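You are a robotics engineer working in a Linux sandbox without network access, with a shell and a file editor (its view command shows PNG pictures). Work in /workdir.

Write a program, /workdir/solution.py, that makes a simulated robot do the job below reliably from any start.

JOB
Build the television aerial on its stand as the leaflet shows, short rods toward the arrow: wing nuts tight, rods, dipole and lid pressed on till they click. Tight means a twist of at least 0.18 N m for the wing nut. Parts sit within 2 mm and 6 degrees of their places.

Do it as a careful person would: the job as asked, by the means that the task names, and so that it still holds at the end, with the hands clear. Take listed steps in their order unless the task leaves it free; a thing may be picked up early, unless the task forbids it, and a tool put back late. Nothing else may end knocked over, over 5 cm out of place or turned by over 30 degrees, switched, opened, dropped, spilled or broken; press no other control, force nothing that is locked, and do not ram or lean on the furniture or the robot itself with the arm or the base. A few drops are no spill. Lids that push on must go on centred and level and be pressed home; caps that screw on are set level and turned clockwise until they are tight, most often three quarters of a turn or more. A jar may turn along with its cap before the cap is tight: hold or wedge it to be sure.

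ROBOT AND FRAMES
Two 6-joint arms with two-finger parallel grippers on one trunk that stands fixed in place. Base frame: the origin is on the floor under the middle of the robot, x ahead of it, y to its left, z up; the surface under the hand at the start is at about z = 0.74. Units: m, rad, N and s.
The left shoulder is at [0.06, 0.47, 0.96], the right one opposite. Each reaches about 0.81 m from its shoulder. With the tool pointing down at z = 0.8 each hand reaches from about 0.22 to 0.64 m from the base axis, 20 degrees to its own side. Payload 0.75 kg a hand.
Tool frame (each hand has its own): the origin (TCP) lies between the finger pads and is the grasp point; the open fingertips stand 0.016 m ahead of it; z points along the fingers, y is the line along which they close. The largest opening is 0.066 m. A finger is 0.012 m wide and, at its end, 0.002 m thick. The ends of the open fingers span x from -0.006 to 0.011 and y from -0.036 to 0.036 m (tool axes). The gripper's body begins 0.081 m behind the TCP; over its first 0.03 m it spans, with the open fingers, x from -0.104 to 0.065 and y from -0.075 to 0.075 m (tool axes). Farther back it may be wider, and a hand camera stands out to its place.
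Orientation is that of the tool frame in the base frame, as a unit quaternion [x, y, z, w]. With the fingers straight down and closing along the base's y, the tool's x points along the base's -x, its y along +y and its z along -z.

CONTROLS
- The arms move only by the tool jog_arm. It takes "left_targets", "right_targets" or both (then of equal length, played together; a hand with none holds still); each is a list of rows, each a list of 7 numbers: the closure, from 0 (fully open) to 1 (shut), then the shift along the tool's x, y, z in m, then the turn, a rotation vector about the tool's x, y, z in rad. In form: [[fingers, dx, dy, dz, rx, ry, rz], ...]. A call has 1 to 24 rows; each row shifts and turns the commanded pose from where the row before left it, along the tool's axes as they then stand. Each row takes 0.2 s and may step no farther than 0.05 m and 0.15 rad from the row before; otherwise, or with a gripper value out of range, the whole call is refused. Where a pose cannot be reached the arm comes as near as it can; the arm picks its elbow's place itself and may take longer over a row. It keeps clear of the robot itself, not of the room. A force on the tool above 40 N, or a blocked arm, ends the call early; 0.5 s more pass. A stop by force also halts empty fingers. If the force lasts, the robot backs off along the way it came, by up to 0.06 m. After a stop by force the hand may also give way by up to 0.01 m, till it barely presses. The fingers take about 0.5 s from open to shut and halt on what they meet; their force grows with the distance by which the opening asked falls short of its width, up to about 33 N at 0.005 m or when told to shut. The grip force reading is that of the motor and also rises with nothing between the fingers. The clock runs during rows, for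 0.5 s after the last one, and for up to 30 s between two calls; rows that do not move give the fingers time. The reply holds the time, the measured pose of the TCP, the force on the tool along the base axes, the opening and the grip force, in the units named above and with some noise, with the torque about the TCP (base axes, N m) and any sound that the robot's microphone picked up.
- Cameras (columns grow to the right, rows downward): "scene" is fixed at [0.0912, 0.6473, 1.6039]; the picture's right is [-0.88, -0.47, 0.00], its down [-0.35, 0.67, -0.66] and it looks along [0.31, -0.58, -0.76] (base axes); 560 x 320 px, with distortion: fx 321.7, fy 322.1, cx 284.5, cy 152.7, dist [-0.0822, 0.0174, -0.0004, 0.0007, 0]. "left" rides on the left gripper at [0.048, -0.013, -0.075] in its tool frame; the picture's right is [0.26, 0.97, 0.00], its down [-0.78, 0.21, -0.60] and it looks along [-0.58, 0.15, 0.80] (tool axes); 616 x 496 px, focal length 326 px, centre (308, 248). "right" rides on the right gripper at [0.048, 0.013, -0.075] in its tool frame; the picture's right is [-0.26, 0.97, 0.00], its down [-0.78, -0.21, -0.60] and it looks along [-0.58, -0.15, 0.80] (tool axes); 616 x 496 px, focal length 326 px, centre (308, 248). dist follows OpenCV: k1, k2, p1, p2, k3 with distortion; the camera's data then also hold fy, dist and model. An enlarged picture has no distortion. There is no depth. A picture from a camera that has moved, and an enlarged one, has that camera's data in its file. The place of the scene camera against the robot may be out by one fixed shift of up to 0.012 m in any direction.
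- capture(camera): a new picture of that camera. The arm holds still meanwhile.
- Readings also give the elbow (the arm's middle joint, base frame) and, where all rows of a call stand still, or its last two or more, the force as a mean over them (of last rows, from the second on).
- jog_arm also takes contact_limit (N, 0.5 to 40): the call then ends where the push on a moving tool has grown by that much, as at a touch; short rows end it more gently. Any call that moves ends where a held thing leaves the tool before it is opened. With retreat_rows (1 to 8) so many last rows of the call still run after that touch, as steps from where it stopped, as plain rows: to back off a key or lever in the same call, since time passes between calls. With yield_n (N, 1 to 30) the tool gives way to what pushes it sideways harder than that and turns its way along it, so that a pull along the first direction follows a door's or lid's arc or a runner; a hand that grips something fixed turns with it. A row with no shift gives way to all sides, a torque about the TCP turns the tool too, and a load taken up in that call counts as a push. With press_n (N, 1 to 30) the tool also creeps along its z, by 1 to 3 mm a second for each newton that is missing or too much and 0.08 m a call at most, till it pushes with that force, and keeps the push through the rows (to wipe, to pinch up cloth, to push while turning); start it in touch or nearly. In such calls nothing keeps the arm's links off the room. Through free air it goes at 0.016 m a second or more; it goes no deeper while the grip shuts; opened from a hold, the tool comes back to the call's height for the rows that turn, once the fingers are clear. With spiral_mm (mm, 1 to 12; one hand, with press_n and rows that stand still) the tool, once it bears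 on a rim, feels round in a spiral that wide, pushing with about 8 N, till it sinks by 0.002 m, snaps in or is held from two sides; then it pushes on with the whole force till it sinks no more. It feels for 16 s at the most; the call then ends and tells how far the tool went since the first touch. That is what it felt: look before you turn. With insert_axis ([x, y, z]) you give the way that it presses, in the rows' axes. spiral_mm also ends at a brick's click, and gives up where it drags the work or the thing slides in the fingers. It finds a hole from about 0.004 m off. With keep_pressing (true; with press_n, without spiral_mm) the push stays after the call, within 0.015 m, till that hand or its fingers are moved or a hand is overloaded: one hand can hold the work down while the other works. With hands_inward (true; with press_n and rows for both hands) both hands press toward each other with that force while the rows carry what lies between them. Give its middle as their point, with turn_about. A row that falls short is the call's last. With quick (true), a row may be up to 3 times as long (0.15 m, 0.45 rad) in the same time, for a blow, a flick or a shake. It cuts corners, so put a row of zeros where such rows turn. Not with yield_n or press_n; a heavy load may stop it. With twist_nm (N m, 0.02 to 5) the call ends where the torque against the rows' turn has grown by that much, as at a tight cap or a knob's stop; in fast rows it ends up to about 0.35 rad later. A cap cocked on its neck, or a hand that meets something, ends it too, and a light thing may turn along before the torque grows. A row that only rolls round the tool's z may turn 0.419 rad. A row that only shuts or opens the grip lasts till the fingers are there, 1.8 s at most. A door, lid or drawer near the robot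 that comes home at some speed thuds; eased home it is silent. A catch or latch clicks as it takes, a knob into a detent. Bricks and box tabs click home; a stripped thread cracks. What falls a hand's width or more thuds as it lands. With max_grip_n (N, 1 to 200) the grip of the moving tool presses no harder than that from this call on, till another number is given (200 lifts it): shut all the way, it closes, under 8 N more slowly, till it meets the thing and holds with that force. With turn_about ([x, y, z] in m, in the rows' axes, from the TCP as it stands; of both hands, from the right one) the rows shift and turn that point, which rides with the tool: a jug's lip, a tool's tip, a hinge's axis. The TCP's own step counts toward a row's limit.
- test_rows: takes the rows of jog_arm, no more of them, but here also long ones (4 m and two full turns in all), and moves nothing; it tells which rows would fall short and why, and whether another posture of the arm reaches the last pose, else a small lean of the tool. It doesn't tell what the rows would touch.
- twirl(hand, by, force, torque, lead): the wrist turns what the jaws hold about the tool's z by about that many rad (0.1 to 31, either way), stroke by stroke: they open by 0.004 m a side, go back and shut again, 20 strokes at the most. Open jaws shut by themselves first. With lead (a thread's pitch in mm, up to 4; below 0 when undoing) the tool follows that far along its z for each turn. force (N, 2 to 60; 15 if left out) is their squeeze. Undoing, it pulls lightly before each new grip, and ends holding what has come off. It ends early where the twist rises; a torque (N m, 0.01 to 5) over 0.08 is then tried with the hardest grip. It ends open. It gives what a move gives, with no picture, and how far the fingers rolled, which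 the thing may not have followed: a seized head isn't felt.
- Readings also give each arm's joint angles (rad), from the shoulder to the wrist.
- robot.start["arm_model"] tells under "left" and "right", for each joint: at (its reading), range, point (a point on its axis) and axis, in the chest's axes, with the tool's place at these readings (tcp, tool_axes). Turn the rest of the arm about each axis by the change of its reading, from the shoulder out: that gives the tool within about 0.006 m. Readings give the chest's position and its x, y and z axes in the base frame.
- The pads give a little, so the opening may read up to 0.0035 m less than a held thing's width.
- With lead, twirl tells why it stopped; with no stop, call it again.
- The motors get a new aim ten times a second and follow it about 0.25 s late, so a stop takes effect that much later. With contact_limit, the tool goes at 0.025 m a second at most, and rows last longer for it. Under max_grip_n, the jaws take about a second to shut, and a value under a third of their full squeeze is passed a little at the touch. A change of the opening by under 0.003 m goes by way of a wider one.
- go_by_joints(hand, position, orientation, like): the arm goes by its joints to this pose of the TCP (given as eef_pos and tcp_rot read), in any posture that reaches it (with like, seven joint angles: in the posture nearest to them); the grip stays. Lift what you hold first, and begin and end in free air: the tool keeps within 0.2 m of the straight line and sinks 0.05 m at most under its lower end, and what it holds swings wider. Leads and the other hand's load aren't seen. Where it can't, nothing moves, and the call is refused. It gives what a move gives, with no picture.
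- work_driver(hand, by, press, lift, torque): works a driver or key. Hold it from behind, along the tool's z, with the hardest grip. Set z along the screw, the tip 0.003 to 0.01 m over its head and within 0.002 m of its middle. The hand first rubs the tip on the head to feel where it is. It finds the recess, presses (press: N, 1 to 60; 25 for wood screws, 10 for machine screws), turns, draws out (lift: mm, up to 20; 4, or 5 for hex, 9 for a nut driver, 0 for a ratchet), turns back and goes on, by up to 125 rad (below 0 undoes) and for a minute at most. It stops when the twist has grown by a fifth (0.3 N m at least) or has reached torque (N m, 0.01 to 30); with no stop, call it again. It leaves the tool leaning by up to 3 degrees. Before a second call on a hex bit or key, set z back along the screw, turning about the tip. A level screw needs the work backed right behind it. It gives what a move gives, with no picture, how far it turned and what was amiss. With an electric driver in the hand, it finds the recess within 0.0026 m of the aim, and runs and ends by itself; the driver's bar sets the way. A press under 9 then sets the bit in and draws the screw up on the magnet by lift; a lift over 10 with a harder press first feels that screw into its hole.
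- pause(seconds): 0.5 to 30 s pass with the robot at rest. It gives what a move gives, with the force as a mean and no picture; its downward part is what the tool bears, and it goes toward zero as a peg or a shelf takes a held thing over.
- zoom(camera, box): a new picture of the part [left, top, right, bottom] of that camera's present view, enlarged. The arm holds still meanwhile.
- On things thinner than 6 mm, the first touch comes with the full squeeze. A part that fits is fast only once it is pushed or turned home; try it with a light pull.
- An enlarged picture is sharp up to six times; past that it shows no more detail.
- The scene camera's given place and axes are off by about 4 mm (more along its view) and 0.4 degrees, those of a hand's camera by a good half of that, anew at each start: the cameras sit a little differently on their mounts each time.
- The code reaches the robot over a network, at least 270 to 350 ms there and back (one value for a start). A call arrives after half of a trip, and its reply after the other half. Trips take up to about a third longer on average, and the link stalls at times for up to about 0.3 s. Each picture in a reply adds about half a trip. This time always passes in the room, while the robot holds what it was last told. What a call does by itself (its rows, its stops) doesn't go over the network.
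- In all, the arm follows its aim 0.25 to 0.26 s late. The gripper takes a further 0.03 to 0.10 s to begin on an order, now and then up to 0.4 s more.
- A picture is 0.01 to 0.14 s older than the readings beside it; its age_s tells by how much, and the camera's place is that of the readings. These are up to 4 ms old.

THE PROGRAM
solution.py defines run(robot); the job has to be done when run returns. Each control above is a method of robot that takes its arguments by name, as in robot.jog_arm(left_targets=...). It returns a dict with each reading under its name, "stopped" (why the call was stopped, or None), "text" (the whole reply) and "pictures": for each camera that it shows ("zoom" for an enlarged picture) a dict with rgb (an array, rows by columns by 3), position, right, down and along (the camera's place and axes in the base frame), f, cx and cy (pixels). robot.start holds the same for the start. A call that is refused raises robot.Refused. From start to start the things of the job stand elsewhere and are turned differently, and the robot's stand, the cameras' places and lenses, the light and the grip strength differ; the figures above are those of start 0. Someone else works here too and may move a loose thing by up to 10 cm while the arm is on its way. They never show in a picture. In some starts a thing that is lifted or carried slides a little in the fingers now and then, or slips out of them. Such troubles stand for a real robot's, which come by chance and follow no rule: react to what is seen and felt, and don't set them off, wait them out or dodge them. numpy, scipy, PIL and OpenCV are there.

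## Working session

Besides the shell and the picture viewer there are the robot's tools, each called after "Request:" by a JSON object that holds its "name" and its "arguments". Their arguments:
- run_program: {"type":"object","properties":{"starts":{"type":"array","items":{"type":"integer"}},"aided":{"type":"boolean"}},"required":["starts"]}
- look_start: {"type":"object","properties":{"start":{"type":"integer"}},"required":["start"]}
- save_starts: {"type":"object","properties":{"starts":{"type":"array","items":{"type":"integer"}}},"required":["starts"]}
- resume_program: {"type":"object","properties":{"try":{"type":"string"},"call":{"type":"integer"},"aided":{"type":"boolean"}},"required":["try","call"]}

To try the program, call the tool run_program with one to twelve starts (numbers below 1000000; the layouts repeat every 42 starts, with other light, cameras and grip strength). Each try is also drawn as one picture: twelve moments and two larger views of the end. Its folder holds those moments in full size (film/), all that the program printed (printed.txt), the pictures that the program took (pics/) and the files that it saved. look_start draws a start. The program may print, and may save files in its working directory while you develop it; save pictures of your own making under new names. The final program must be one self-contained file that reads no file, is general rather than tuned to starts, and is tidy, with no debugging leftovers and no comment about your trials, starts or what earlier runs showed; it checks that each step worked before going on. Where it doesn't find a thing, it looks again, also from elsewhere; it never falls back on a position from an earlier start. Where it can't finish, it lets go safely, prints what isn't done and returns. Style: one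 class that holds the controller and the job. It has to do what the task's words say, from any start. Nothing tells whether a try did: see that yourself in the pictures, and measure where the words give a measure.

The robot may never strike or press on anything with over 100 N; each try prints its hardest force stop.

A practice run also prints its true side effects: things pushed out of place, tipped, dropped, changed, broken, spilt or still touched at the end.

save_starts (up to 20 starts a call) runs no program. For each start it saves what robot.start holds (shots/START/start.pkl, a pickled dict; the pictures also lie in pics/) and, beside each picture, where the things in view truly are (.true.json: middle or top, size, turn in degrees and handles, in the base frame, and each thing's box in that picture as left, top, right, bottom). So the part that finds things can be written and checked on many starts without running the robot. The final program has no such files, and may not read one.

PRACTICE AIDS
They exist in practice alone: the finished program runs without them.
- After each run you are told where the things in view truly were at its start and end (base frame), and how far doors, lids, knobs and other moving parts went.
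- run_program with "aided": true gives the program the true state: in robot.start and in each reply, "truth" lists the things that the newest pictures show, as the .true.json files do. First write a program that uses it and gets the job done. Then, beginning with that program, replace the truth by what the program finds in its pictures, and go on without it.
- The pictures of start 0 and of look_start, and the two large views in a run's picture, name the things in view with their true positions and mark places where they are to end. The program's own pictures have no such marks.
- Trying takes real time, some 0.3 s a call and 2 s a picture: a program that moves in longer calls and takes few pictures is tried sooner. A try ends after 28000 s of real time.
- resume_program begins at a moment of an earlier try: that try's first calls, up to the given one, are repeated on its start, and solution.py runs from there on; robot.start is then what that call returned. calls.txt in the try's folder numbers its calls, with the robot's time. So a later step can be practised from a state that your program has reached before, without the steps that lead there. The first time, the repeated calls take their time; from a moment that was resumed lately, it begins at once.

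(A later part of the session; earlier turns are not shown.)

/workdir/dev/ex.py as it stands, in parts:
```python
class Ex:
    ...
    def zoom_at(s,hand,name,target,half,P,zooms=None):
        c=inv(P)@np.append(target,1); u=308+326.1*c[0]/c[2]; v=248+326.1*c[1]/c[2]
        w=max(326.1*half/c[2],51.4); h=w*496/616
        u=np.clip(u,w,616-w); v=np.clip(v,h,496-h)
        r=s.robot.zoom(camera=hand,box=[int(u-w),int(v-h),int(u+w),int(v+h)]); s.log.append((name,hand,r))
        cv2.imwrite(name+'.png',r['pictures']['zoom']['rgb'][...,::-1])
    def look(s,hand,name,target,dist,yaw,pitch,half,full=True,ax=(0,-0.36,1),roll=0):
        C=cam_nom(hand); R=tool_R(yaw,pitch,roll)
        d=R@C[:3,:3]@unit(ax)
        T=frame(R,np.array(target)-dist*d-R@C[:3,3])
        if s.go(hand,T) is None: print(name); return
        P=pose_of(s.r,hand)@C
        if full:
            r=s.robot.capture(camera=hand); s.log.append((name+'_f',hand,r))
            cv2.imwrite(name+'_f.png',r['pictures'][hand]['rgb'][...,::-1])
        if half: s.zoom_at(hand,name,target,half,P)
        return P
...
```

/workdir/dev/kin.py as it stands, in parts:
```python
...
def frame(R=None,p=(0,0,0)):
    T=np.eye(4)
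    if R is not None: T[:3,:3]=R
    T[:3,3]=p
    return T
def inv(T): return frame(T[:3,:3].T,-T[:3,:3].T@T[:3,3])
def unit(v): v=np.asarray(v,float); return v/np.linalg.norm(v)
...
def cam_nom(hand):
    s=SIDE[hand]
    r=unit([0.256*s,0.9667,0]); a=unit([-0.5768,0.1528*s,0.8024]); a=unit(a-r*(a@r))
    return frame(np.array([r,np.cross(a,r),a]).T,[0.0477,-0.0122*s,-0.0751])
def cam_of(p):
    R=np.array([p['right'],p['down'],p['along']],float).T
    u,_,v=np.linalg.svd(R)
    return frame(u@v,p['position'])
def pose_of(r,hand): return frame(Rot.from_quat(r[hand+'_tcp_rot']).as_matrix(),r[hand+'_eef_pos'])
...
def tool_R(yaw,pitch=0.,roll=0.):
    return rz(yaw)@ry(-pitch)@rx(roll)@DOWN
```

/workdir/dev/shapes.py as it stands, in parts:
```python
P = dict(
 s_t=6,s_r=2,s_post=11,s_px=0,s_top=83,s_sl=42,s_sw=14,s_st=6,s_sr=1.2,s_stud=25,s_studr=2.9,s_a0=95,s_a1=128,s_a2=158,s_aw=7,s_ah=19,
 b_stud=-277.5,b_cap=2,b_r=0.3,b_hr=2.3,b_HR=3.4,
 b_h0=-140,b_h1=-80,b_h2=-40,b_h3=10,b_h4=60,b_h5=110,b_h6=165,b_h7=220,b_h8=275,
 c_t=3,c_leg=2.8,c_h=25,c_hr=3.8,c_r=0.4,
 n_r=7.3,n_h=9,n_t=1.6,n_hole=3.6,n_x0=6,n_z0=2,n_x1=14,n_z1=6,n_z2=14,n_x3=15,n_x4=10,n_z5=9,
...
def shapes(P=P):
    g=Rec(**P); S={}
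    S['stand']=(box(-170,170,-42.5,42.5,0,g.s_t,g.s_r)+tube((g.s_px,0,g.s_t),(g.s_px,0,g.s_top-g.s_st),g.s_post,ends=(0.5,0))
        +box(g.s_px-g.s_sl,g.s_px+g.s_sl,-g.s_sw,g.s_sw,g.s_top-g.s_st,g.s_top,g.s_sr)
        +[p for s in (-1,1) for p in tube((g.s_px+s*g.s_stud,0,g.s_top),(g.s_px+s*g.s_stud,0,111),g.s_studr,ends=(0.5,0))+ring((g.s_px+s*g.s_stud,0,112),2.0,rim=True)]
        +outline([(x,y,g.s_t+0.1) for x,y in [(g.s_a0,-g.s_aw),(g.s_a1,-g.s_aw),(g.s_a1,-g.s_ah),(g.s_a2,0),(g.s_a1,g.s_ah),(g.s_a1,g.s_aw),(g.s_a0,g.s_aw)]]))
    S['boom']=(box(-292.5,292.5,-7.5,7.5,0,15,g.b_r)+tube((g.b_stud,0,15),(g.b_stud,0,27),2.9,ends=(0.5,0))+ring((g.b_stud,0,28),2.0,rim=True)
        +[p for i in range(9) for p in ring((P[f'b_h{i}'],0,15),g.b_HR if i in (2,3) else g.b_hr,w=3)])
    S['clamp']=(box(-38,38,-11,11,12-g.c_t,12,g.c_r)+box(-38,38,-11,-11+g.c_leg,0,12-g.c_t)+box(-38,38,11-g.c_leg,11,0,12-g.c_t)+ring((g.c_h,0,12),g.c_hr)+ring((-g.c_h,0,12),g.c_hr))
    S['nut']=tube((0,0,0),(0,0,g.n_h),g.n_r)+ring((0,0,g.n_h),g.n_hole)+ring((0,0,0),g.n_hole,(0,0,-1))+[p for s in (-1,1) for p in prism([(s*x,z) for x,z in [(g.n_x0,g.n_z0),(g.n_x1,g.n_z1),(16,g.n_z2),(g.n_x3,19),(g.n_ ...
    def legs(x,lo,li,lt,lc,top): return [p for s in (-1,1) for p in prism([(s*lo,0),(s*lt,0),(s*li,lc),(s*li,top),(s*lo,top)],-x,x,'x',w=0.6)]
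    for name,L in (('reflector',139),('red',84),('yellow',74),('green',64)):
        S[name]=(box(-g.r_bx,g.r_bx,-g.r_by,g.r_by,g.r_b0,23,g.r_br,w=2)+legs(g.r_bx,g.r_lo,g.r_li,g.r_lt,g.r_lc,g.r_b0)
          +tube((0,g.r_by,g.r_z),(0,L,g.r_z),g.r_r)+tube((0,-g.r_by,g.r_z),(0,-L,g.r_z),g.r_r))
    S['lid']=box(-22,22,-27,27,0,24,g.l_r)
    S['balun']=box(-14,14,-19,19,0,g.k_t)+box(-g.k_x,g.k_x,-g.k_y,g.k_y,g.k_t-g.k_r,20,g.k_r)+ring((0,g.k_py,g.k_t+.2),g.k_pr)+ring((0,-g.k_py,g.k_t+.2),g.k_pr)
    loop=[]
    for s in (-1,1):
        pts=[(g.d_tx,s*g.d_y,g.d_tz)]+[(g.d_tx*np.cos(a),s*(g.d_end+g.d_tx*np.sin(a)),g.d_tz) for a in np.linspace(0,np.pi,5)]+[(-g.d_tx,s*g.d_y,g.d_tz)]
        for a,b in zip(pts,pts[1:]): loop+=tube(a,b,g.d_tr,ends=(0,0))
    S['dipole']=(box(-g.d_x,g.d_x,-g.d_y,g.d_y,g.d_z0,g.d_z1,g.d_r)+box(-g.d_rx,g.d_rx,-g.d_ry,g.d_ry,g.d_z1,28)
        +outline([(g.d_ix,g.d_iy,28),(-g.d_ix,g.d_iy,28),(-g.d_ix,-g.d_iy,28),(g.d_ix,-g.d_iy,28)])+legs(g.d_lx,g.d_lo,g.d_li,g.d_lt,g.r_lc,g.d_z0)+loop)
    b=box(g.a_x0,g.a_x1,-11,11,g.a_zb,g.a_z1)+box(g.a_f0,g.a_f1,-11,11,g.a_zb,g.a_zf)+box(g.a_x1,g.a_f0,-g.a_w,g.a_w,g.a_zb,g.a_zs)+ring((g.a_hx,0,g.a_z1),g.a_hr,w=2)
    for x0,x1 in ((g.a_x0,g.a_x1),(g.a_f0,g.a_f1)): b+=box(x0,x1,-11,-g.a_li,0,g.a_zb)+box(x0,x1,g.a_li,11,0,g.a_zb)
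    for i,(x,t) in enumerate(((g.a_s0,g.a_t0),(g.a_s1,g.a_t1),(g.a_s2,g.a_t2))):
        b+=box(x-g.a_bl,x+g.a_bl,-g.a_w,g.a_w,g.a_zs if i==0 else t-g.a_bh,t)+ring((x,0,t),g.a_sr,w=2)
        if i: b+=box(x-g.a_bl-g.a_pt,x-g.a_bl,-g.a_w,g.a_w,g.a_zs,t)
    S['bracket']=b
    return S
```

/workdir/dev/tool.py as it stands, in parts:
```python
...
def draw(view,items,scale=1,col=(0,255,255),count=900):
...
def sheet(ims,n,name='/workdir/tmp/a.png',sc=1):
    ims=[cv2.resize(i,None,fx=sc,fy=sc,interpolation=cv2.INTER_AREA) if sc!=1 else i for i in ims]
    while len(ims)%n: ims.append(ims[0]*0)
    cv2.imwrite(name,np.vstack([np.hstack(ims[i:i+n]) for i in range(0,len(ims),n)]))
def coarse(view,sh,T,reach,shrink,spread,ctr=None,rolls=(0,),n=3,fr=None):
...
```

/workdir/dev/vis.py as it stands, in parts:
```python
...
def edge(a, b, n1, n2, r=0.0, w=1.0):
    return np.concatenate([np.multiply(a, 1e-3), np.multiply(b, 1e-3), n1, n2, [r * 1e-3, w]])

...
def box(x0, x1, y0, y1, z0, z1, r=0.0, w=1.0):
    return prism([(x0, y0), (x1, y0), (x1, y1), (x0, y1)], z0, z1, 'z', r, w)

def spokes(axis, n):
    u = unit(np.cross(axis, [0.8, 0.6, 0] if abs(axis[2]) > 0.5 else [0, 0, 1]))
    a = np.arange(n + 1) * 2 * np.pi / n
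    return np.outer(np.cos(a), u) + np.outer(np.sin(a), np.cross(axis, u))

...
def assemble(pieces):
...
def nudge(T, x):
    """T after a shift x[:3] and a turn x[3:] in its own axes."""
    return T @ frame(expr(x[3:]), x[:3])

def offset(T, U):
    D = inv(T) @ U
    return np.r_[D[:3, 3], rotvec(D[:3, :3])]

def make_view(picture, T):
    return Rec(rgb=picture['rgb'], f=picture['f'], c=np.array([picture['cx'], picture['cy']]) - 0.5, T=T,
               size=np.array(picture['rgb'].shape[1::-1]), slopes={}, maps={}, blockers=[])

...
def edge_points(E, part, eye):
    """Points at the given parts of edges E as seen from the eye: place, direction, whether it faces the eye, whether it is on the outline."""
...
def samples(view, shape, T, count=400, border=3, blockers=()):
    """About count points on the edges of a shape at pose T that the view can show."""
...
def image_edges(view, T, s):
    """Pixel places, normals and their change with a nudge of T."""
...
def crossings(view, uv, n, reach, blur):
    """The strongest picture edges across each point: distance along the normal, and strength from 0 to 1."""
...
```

View /workdir/tmp/a.png

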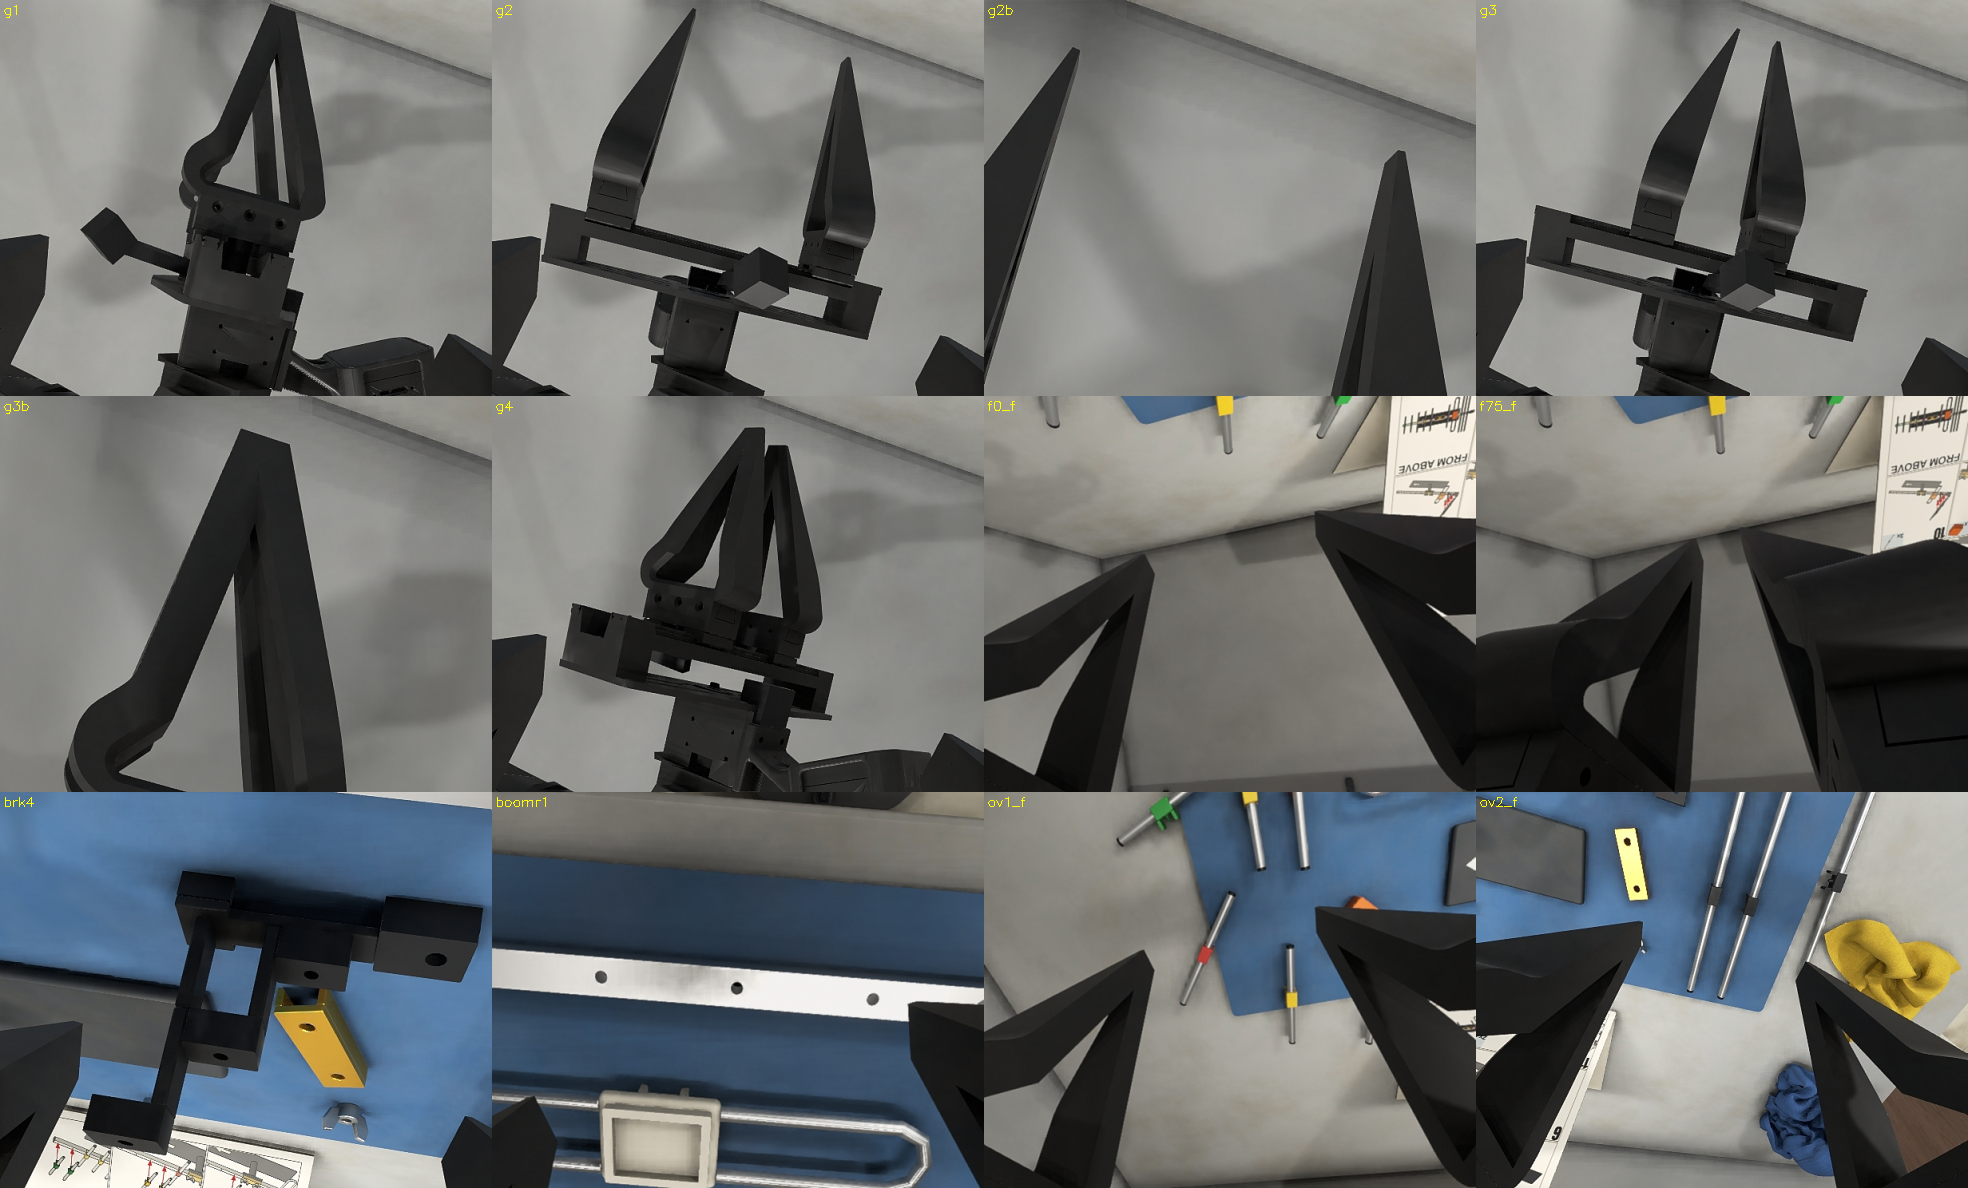

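```bash
cd /workdir/dev; python3 - <<'E'
s=open('vis.py').read()
s=s.replace('''def spokes(''','''def loft(low, high, w=1.0):
    """The solid between two level rectangles, each given as x0, x1, y0, y1, z."""
    A, B = [np.array([[x0, y0, z], [x1, y0, z], [x1, y1, z], [x0, y1, z]], float) for x0, x1, y0, y1, z in (low, high)]
    middle = (A.mean(0) + B.mean(0)) / 2
    outward = lambda n, p: unit(n) * np.sign(n @ (p - middle))
    N = [outward(np.cross(A[(i + 1) % 4] - A[i], B[i] - A[i]), A[i]) for i in range(4)]
    ez, edges = outward(np.array([0, 0, 1.0]), B[0]), []
    for i in range(4):
        j = (i + 1) % 4
        edges += [edge(A[i], A[j], N[i], -ez, 0, w), edge(B[i], B[j], N[i], ez, 0, w), edge(A[i], B[i], N[i], N[i - 1], 0, w)]
    planes = [np.append(n, n @ p * 1e-3) for n, p in zip(N + [ez, -ez], list(A) + [B[0], A[0]])]
    return [Rec(edges=edges if w else [], planes=np.array(planes), corners=np.vstack([A, B]) * 1e-3, slack=1e-4)]

def spokes(''')
s=s.replace('''def make_view(''','''def adjoint(T):
    """Carries a nudge of a frame over to the frame that lies at T in it."""
    R, p = T[:3, :3].T, T[:3, 3]
    return np.block([[R, -R @ np.cross(np.eye(3), p)], [np.zeros((3, 3)), R]])

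def make_view(''')
open('vis.py','w').write(s)
s=open('shapes.py').read()
s=s.replace(" a_x0="," f_x0=-6,f_x1=6,f_t=2,f_z=16,f_X0=-26,f_X1=24,f_T=20,f_Z=-35,\n m_l=440,m_w=190,\n a_x0=")
s=s.replace("    return S","""    for s in (1,-1):
        S[f'finger{s}']=loft((g.f_x0,g.f_x1,0,s*g.f_t,g.f_z),(g.f_X0,g.f_X1,0,s*g.f_T,g.f_Z))+loft((g.f_X0,g.f_X1,0,s*g.f_T,g.f_Z),(-33,36,0,s*24,-48),w=0)+loft((-33,36,0,s*24,-48),(-33,36,0,s*24,-70),w=0)
    S['mat']=box(-g.m_w,g.m_w,-g.m_l,g.m_l,-1,0)
    return S""")
open('shapes.py','w').write(s)
E
cat >> tool.py <<'E'
PF='/workdir/dev/P.json'
if os.path.exists(PF): P.update(json.load(open(PF)))
def saveP(keys):
    d=json.load(open(PF)) if os.path.exists(PF) else {}
    d.update({k:round(float(P[k]),2) for k in keys}); json.dump(d,open(PF,'w'))
def build(): return {k:assemble(v) for k,v in shapes(P).items()}
def chain(V,c):
    T=np.eye(4)
    for e in c: T=T@(V[e] if isinstance(e,str) else e)
    return T
def bundle(V,prior,obs,keys,widths,psd=2.0,count=300,verbose=True):
    """V: var->T; prior: var->(T0,spread); obs: (view,camchain,shape,objchain,blockers[(shape,chain)])"""
    names=list(prior); idx={n:6*i for i,n in enumerate(names)}; n0=6*len(names); N=n0+len(keys)
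    P0=np.array([P[k] for k in keys])
    for width in widths:
        S=build(); dS=[]
        for k in keys:
            Q=dict(P); Q[k]+=0.05; sh=shapes(Q)
            dS.append({n:np.array([e for p in v for e in p.edges]).reshape(-1,14) for n,v in sh.items()})
        rows=[]
        for oi,(view,cc,sn,oc,bl) in enumerate(obs):
            view.T=chain(V,cc); T=chain(V,oc)
            s=samples(view,S[sn],T,count,blockers=[(S[b],chain(V,c)) for b,c in bl])
            if len(s.p)<6: continue
            uv,n,jac=image_edges(view,T,s)
            ppm=np.median(np.linalg.norm(jac[:,:3],axis=1))*1e-3
            wd=max(3.,width*ppm); blur=0.8 if wd<6 else 1.5 if wd<16 else 3.0
            d,st=crossings(view,uv,n,wd+1,blur)
            J=np.zeros((len(uv),N))
            for c,sg in ((oc,1),(cc,-1)):
                for i,e in enumerate(c):
                    if isinstance(e,str) and e in idx: J[:,idx[e]:idx[e]+6]+=sg*jac@adjoint(inv(chain(V,c[:i+1]))@T)
            eye=(inv(T)@view.T)[:3,3]
            for i,k in enumerate(keys):
                E=dS[i][sn]
                if np.abs(E-S[sn].edges).max()>0:
                    dp=(edge_points(E[s.index],s.part,eye)[0]-s.p)/0.05
                    dp[np.linalg.norm(dp,axis=1)>5e-3]=0
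                    J[:,n0+i]=(dp*jac[:,:3]).sum(1)
            cols=np.nonzero(np.abs(J).sum(0))[0]
            rows.append((cols,J[:,cols],d,st,s.w*min(1,60/s.w.sum()),wd,np.hypot(.5,.12*ppm),oi))
        x=np.zeros(N); info=np.r_[np.concatenate([1/np.square(prior[n][1]) for n in names]),np.full(len(keys),1/psd**2)]
        away=np.r_[np.concatenate([offset(prior[n][0],V[n]) for n in names]),np.array([P[k] for k in keys])-P0]
        for fac in np.geomspace(.5,.2,7):
            H=np.diag(info); b=-info*away; sc={}
            for cols,J,D,st,W,wd,fl,oi in rows:
                sg=max(wd*fac,fl)
                like=st*np.exp(-.5*((D-(J@x[cols])[:,None])/sg)**2)
                share=like/(like.sum(1,keepdims=True)+.15)*(W/sg**2)[:,None]
                H[np.ix_(cols,cols)]+=J.T@(share.sum(1)[:,None]*J); b[cols]+=J.T@(share*D).sum(1)
                sc[oi]=like.max(1)@W/W.sum()
            x=np.linalg.solve(H,b)
        for n in names: V[n]=nudge(V[n],x[idx[n]:idx[n]+6])
        for i,k in enumerate(keys): P[k]+=x[n0+i]
        if verbose: print('width',width,'score',np.mean(list(sc.values())).round(3))
    sd=np.sqrt(np.diag(np.linalg.inv(H)))
    if verbose: print(' '.join(f'{k}={P[k]:.2f}'+(f'(±{sd[n0+i]:.1f})' if sd[n0+i]>.15 else '') for i,k in enumerate(keys)))
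    return sc,{n:sd[idx[n]:idx[n]+6] for n in names}
E
cat > m2.py <<'E'
exec(open('/workdir/dev/tool.py').read())
log=pickle.load(open('/workdir/runs/008_start1/log.pkl','rb'))
S=build(); V={'mount':cam_nom('right')}; prior={'mount':(V['mount'].copy(),[.002]*3+[.004]*3)}; obs=[]
for name,hand,r in log:
    w=r['right_gripper_width']
    F=[(f'finger{s}',frame(None,[0,s*w/2,0])) for s in (1,-1)]
    if name[0]=='g':
        p=r['pictures']['zoom']; v=make_view(p,cam_of(p)); T=pose_of(r,'right')
        both=assemble(sum([loft((P['f_x0'],P['f_x1'],s*w*500,s*(w*500+2),16),(P['f_X0'],P['f_X1'],s*w*500,s*(w*500+20),-35)) for s in (1,-1)],[]))
        b=coarse(v,both,T,160,8,[.01]*3+[.03]*3,rolls=(-.05,0,.05))
        V[name]=b.T; prior[name]=(T,[.01]*3+[.04]*3)
        for i in (0,1): obs.append((v,[v.T.copy()],F[i][0],[name,F[i][1]],[(F[1-i][0],[name,F[1-i][1]])]))
    elif name[0]=='f':
        p=r['pictures']['right']; v=make_view(p,V['mount'])
        for i in (0,1): obs.append((v,['mount'],F[i][0],[F[i][1]],[(F[1-i][0],[F[1-i][1]])]))
keys=['f_x1','f_t','f_X0','f_X1','f_T']
bundle(V,prior,obs,keys,[5,4,3,3,2,2,1,1,.5],psd=5)
print(offset(cam_nom('right'),V['mount']),V['mount'][:3,3]); saveP(keys)
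S=build(); ims=[]
for i in range(0,len(obs),2):
    v=obs[i][0]; v.T=chain(V,obs[i][1]); ims.append(draw(v,[(S[o[2]],chain(V,o[3])) for o in obs[i:i+2]]))
sheet(ims,4,sc=.7)
E
python3 m2.py
```

```text
Traceback (most recent call last):
  File "/workdir/dev/m2.py", line 5, in <module>
    w=r['right_gripper_width']
      ~^^^^^^^^^^^^^^^^^^^^^^^
KeyError: 'right_gripper_width'
```

View /workdir/tmp/a.png

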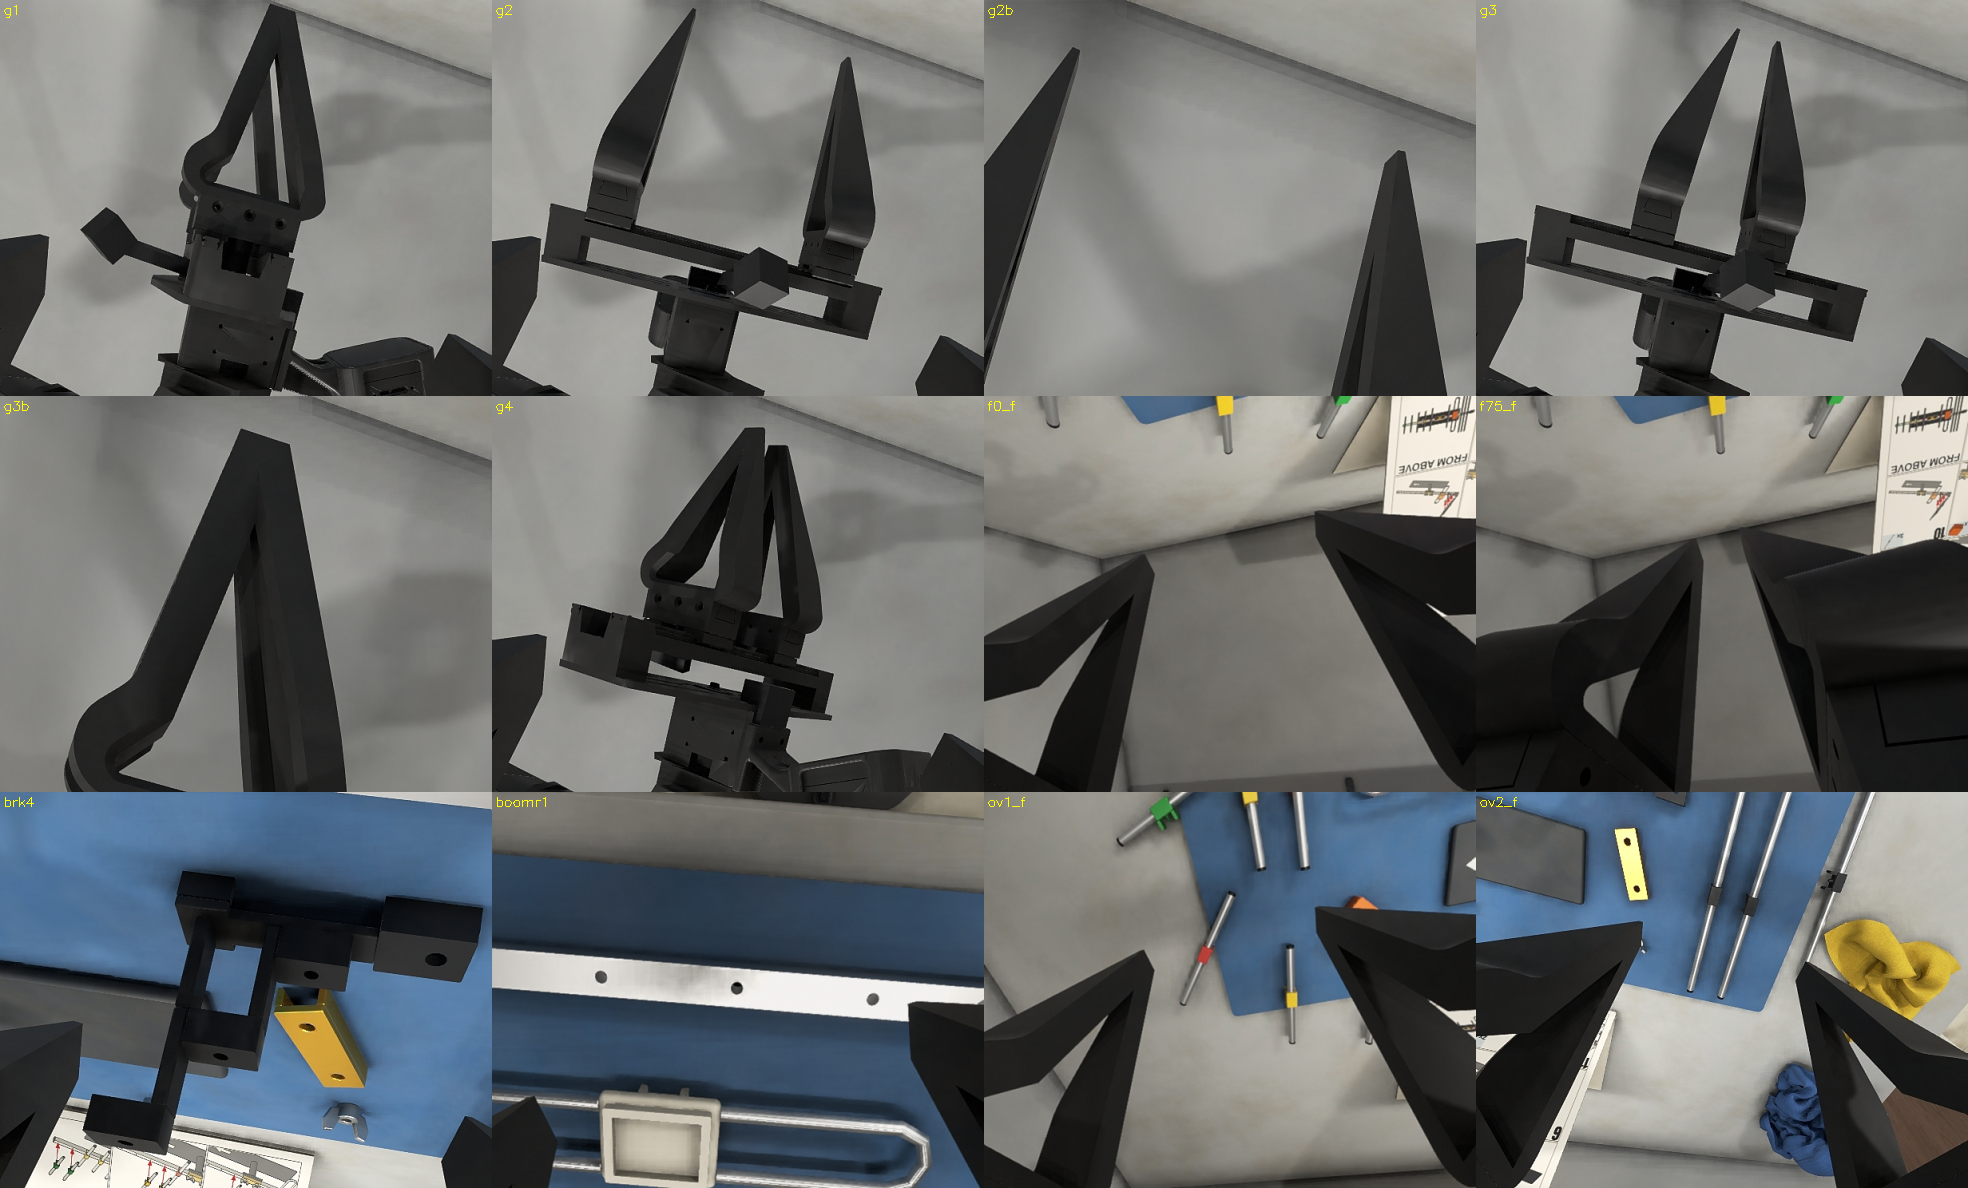

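```bash
cd /workdir/dev; python3 - <<'E'
s=open('m2.py').read()
s=s.replace("w=r['right_gripper_width']","w={'g3':.0165,'g3b':.0165,'g4':.0165,'f30_f':.0463,'f50_f':.033,'f75_f':.0165,'f90_f':.0068,'f100_f':0}.get(name,.066)")
s=s.replace("T=pose_of(r,'right')","T=frame(tool_R({'g1':0,'g3b':0,'g4':.8}.get(name,-1.57)),[.42,-.12,.995])")
open('m2.py','w').write(s)
s=open('ex.py').read()
s=s.replace("s.log.append((name,hand,r))","s.log.append((name,hand,{**s.r,**r}))").replace("s.log.append((name+'_f',hand,r))","s.log.append((name+'_f',hand,{**s.r,**r}))")
open('ex.py','w').write(s)
E
rm ../tmp/a.png; python3 m2.py
```

```text
width 5 score 0.527
width 4 score 0.543
width 3 score 0.528
width 3 score 0.508
width 2 score 0.501
width 2 score 0.46
width 1 score 0.404
width 1 score 0.42
width 0.5 score 0.411
f_x1=4.42(±0.2) f_t=0.21 f_X0=-22.11(±0.4) f_X1=15.10(±0.3) f_T=22.56
[ 0.002  0.002  0.01  -0.002 -0.008  0.007] [ 0.04   0.013 -0.068]
```

View /workdir/tmp/a.png

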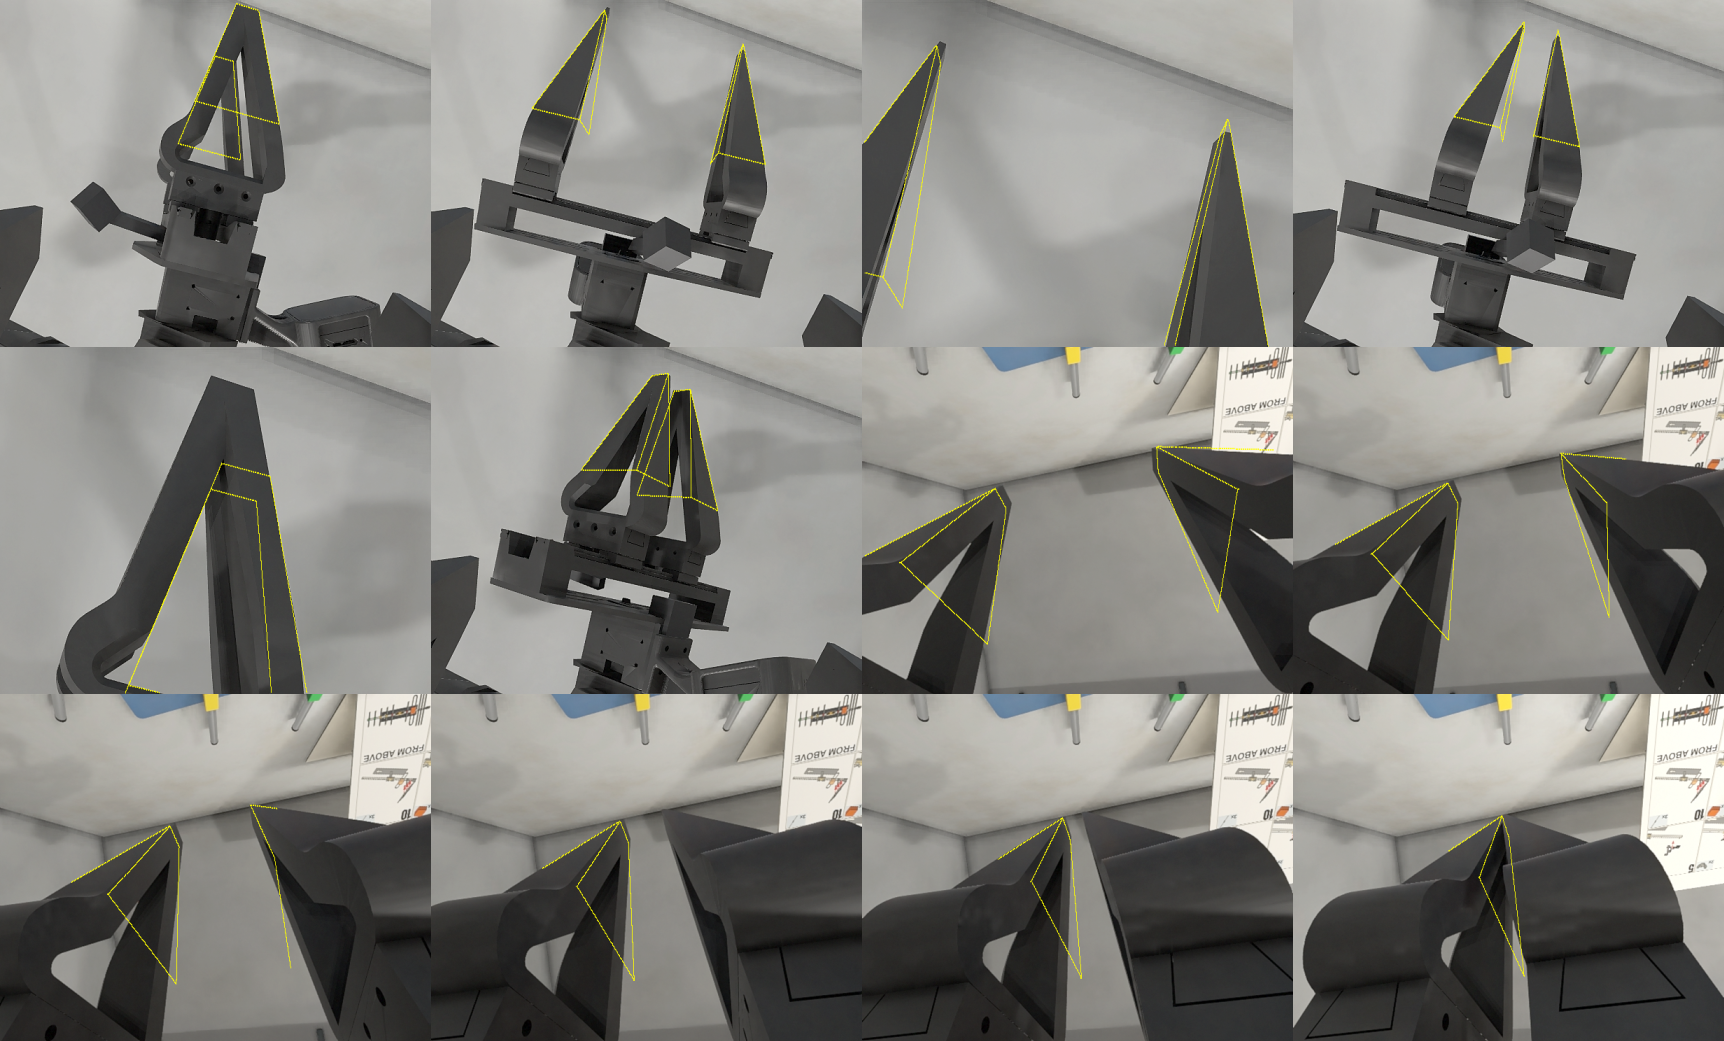

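```bash
cd /workdir/dev; rm P.json; python3 - <<'E'
s=open('shapes.py').read()
s=s.replace("f_x0=-6,f_x1=6,f_t=2,f_z=16,f_X0=-26,f_X1=24,f_T=20,f_Z=-35","f_x0=-5,f_x1=5,f_t=2,f_z=16,f_X0=-21,f_X1=17,f_T=22,f_Z=-30,f_i=0,f_I=2")
s=s.replace("loft((g.f_x0,g.f_x1,0,s*g.f_t,g.f_z),(g.f_X0,g.f_X1,0,s*g.f_T,g.f_Z))+loft((g.f_X0,g.f_X1,0,s*g.f_T,g.f_Z),(-33,36,0,s*24,-48),w=0)+loft((-33,36,0,s*24,-48),(-33,36,0,s*24,-70),w=0)",
 "loft((g.f_x0,g.f_x1,s*g.f_i,s*g.f_t,g.f_z),(g.f_X0,g.f_X1,s*g.f_I,s*g.f_T,g.f_Z))+loft((g.f_X0,g.f_X1,s*g.f_I,s*g.f_T,g.f_Z),(-27,29,s*3,s*25,-42),w=0)+loft((-27,29,s*3,s*25,-42),(-33,29,s*4,s*25,-62),w=0)")
open('shapes.py','w').write(s)
s=open('m2.py').read()
s=s.replace("keys=[","""for st in range(0,20):
    r=pickle.load(open(f'/workdir/shots/{st}/start.pkl','rb'))
    for h in ('left','right'):
        F=[(f'finger{s}',frame(None,[0,s*.033,0])) for s in (1,-1)]; n=f'{h}{st}'
        V[n]=cam_nom(h); prior[n]=(V[n].copy(),[.0015]*3+[.003]*3); v=make_view(r['pictures'][h],V[n])
        for i in (0,1): obs.append((v,[n],F[i][0],[F[i][1]],[(F[1-i][0],[F[1-i][1]])]))
keys=['f_x0','f_z','f_i','f_I',""").replace("for i in range(0,len(obs),2):","for i in (0,4,8,10,12,16,18,22,24,26,28,30):")
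s=s.replace("saveP(keys)","saveP(keys); D=np.array([offset(prior[n][0],V[n]) for n in V if n[:4] in ('left','righ')])*1e3; print(D.mean(0),D.std(0))")
s=s.replace("b=coarse(v,both,T,160,8,[.01]*3+[.03]*3,rolls=(-.05,0,.05))","b=coarse(v,both,T,160 if name!='g3b' else 300,8,[.01]*3+[.03]*3,rolls=(-.05,0,.05),n=8)")
s=s.replace("if name[0]=='g':","if name=='g3b': continue\n    if name[0]=='g':")
open('m2.py','w').write(s)
E
rm ../tmp/a.png; python3 m2.py
```

```text
width 5 score 0.594
width 4 score 0.592
width 3 score 0.602
width 3 score 0.615
width 2 score 0.608
width 2 score 0.614
width 1 score 0.594
width 1 score 0.594
width 0.5 score 0.587
f_x0=-1.52(±0.2) f_z=15.73 f_i=0.20 f_I=4.52 f_x1=8.56(±0.2) f_t=1.73 f_X0=-17.43(±0.2) f_X1=17.61(±0.2) f_T=22.21
[-0.     0.001 -0.001 -0.001  0.004 -0.002] [ 0.047  0.012 -0.077]
[-0.046  0.314 -0.501  0.367  0.045 -0.15 ] [1.219 1.283 3.073 1.939 1.55  3.197]
```

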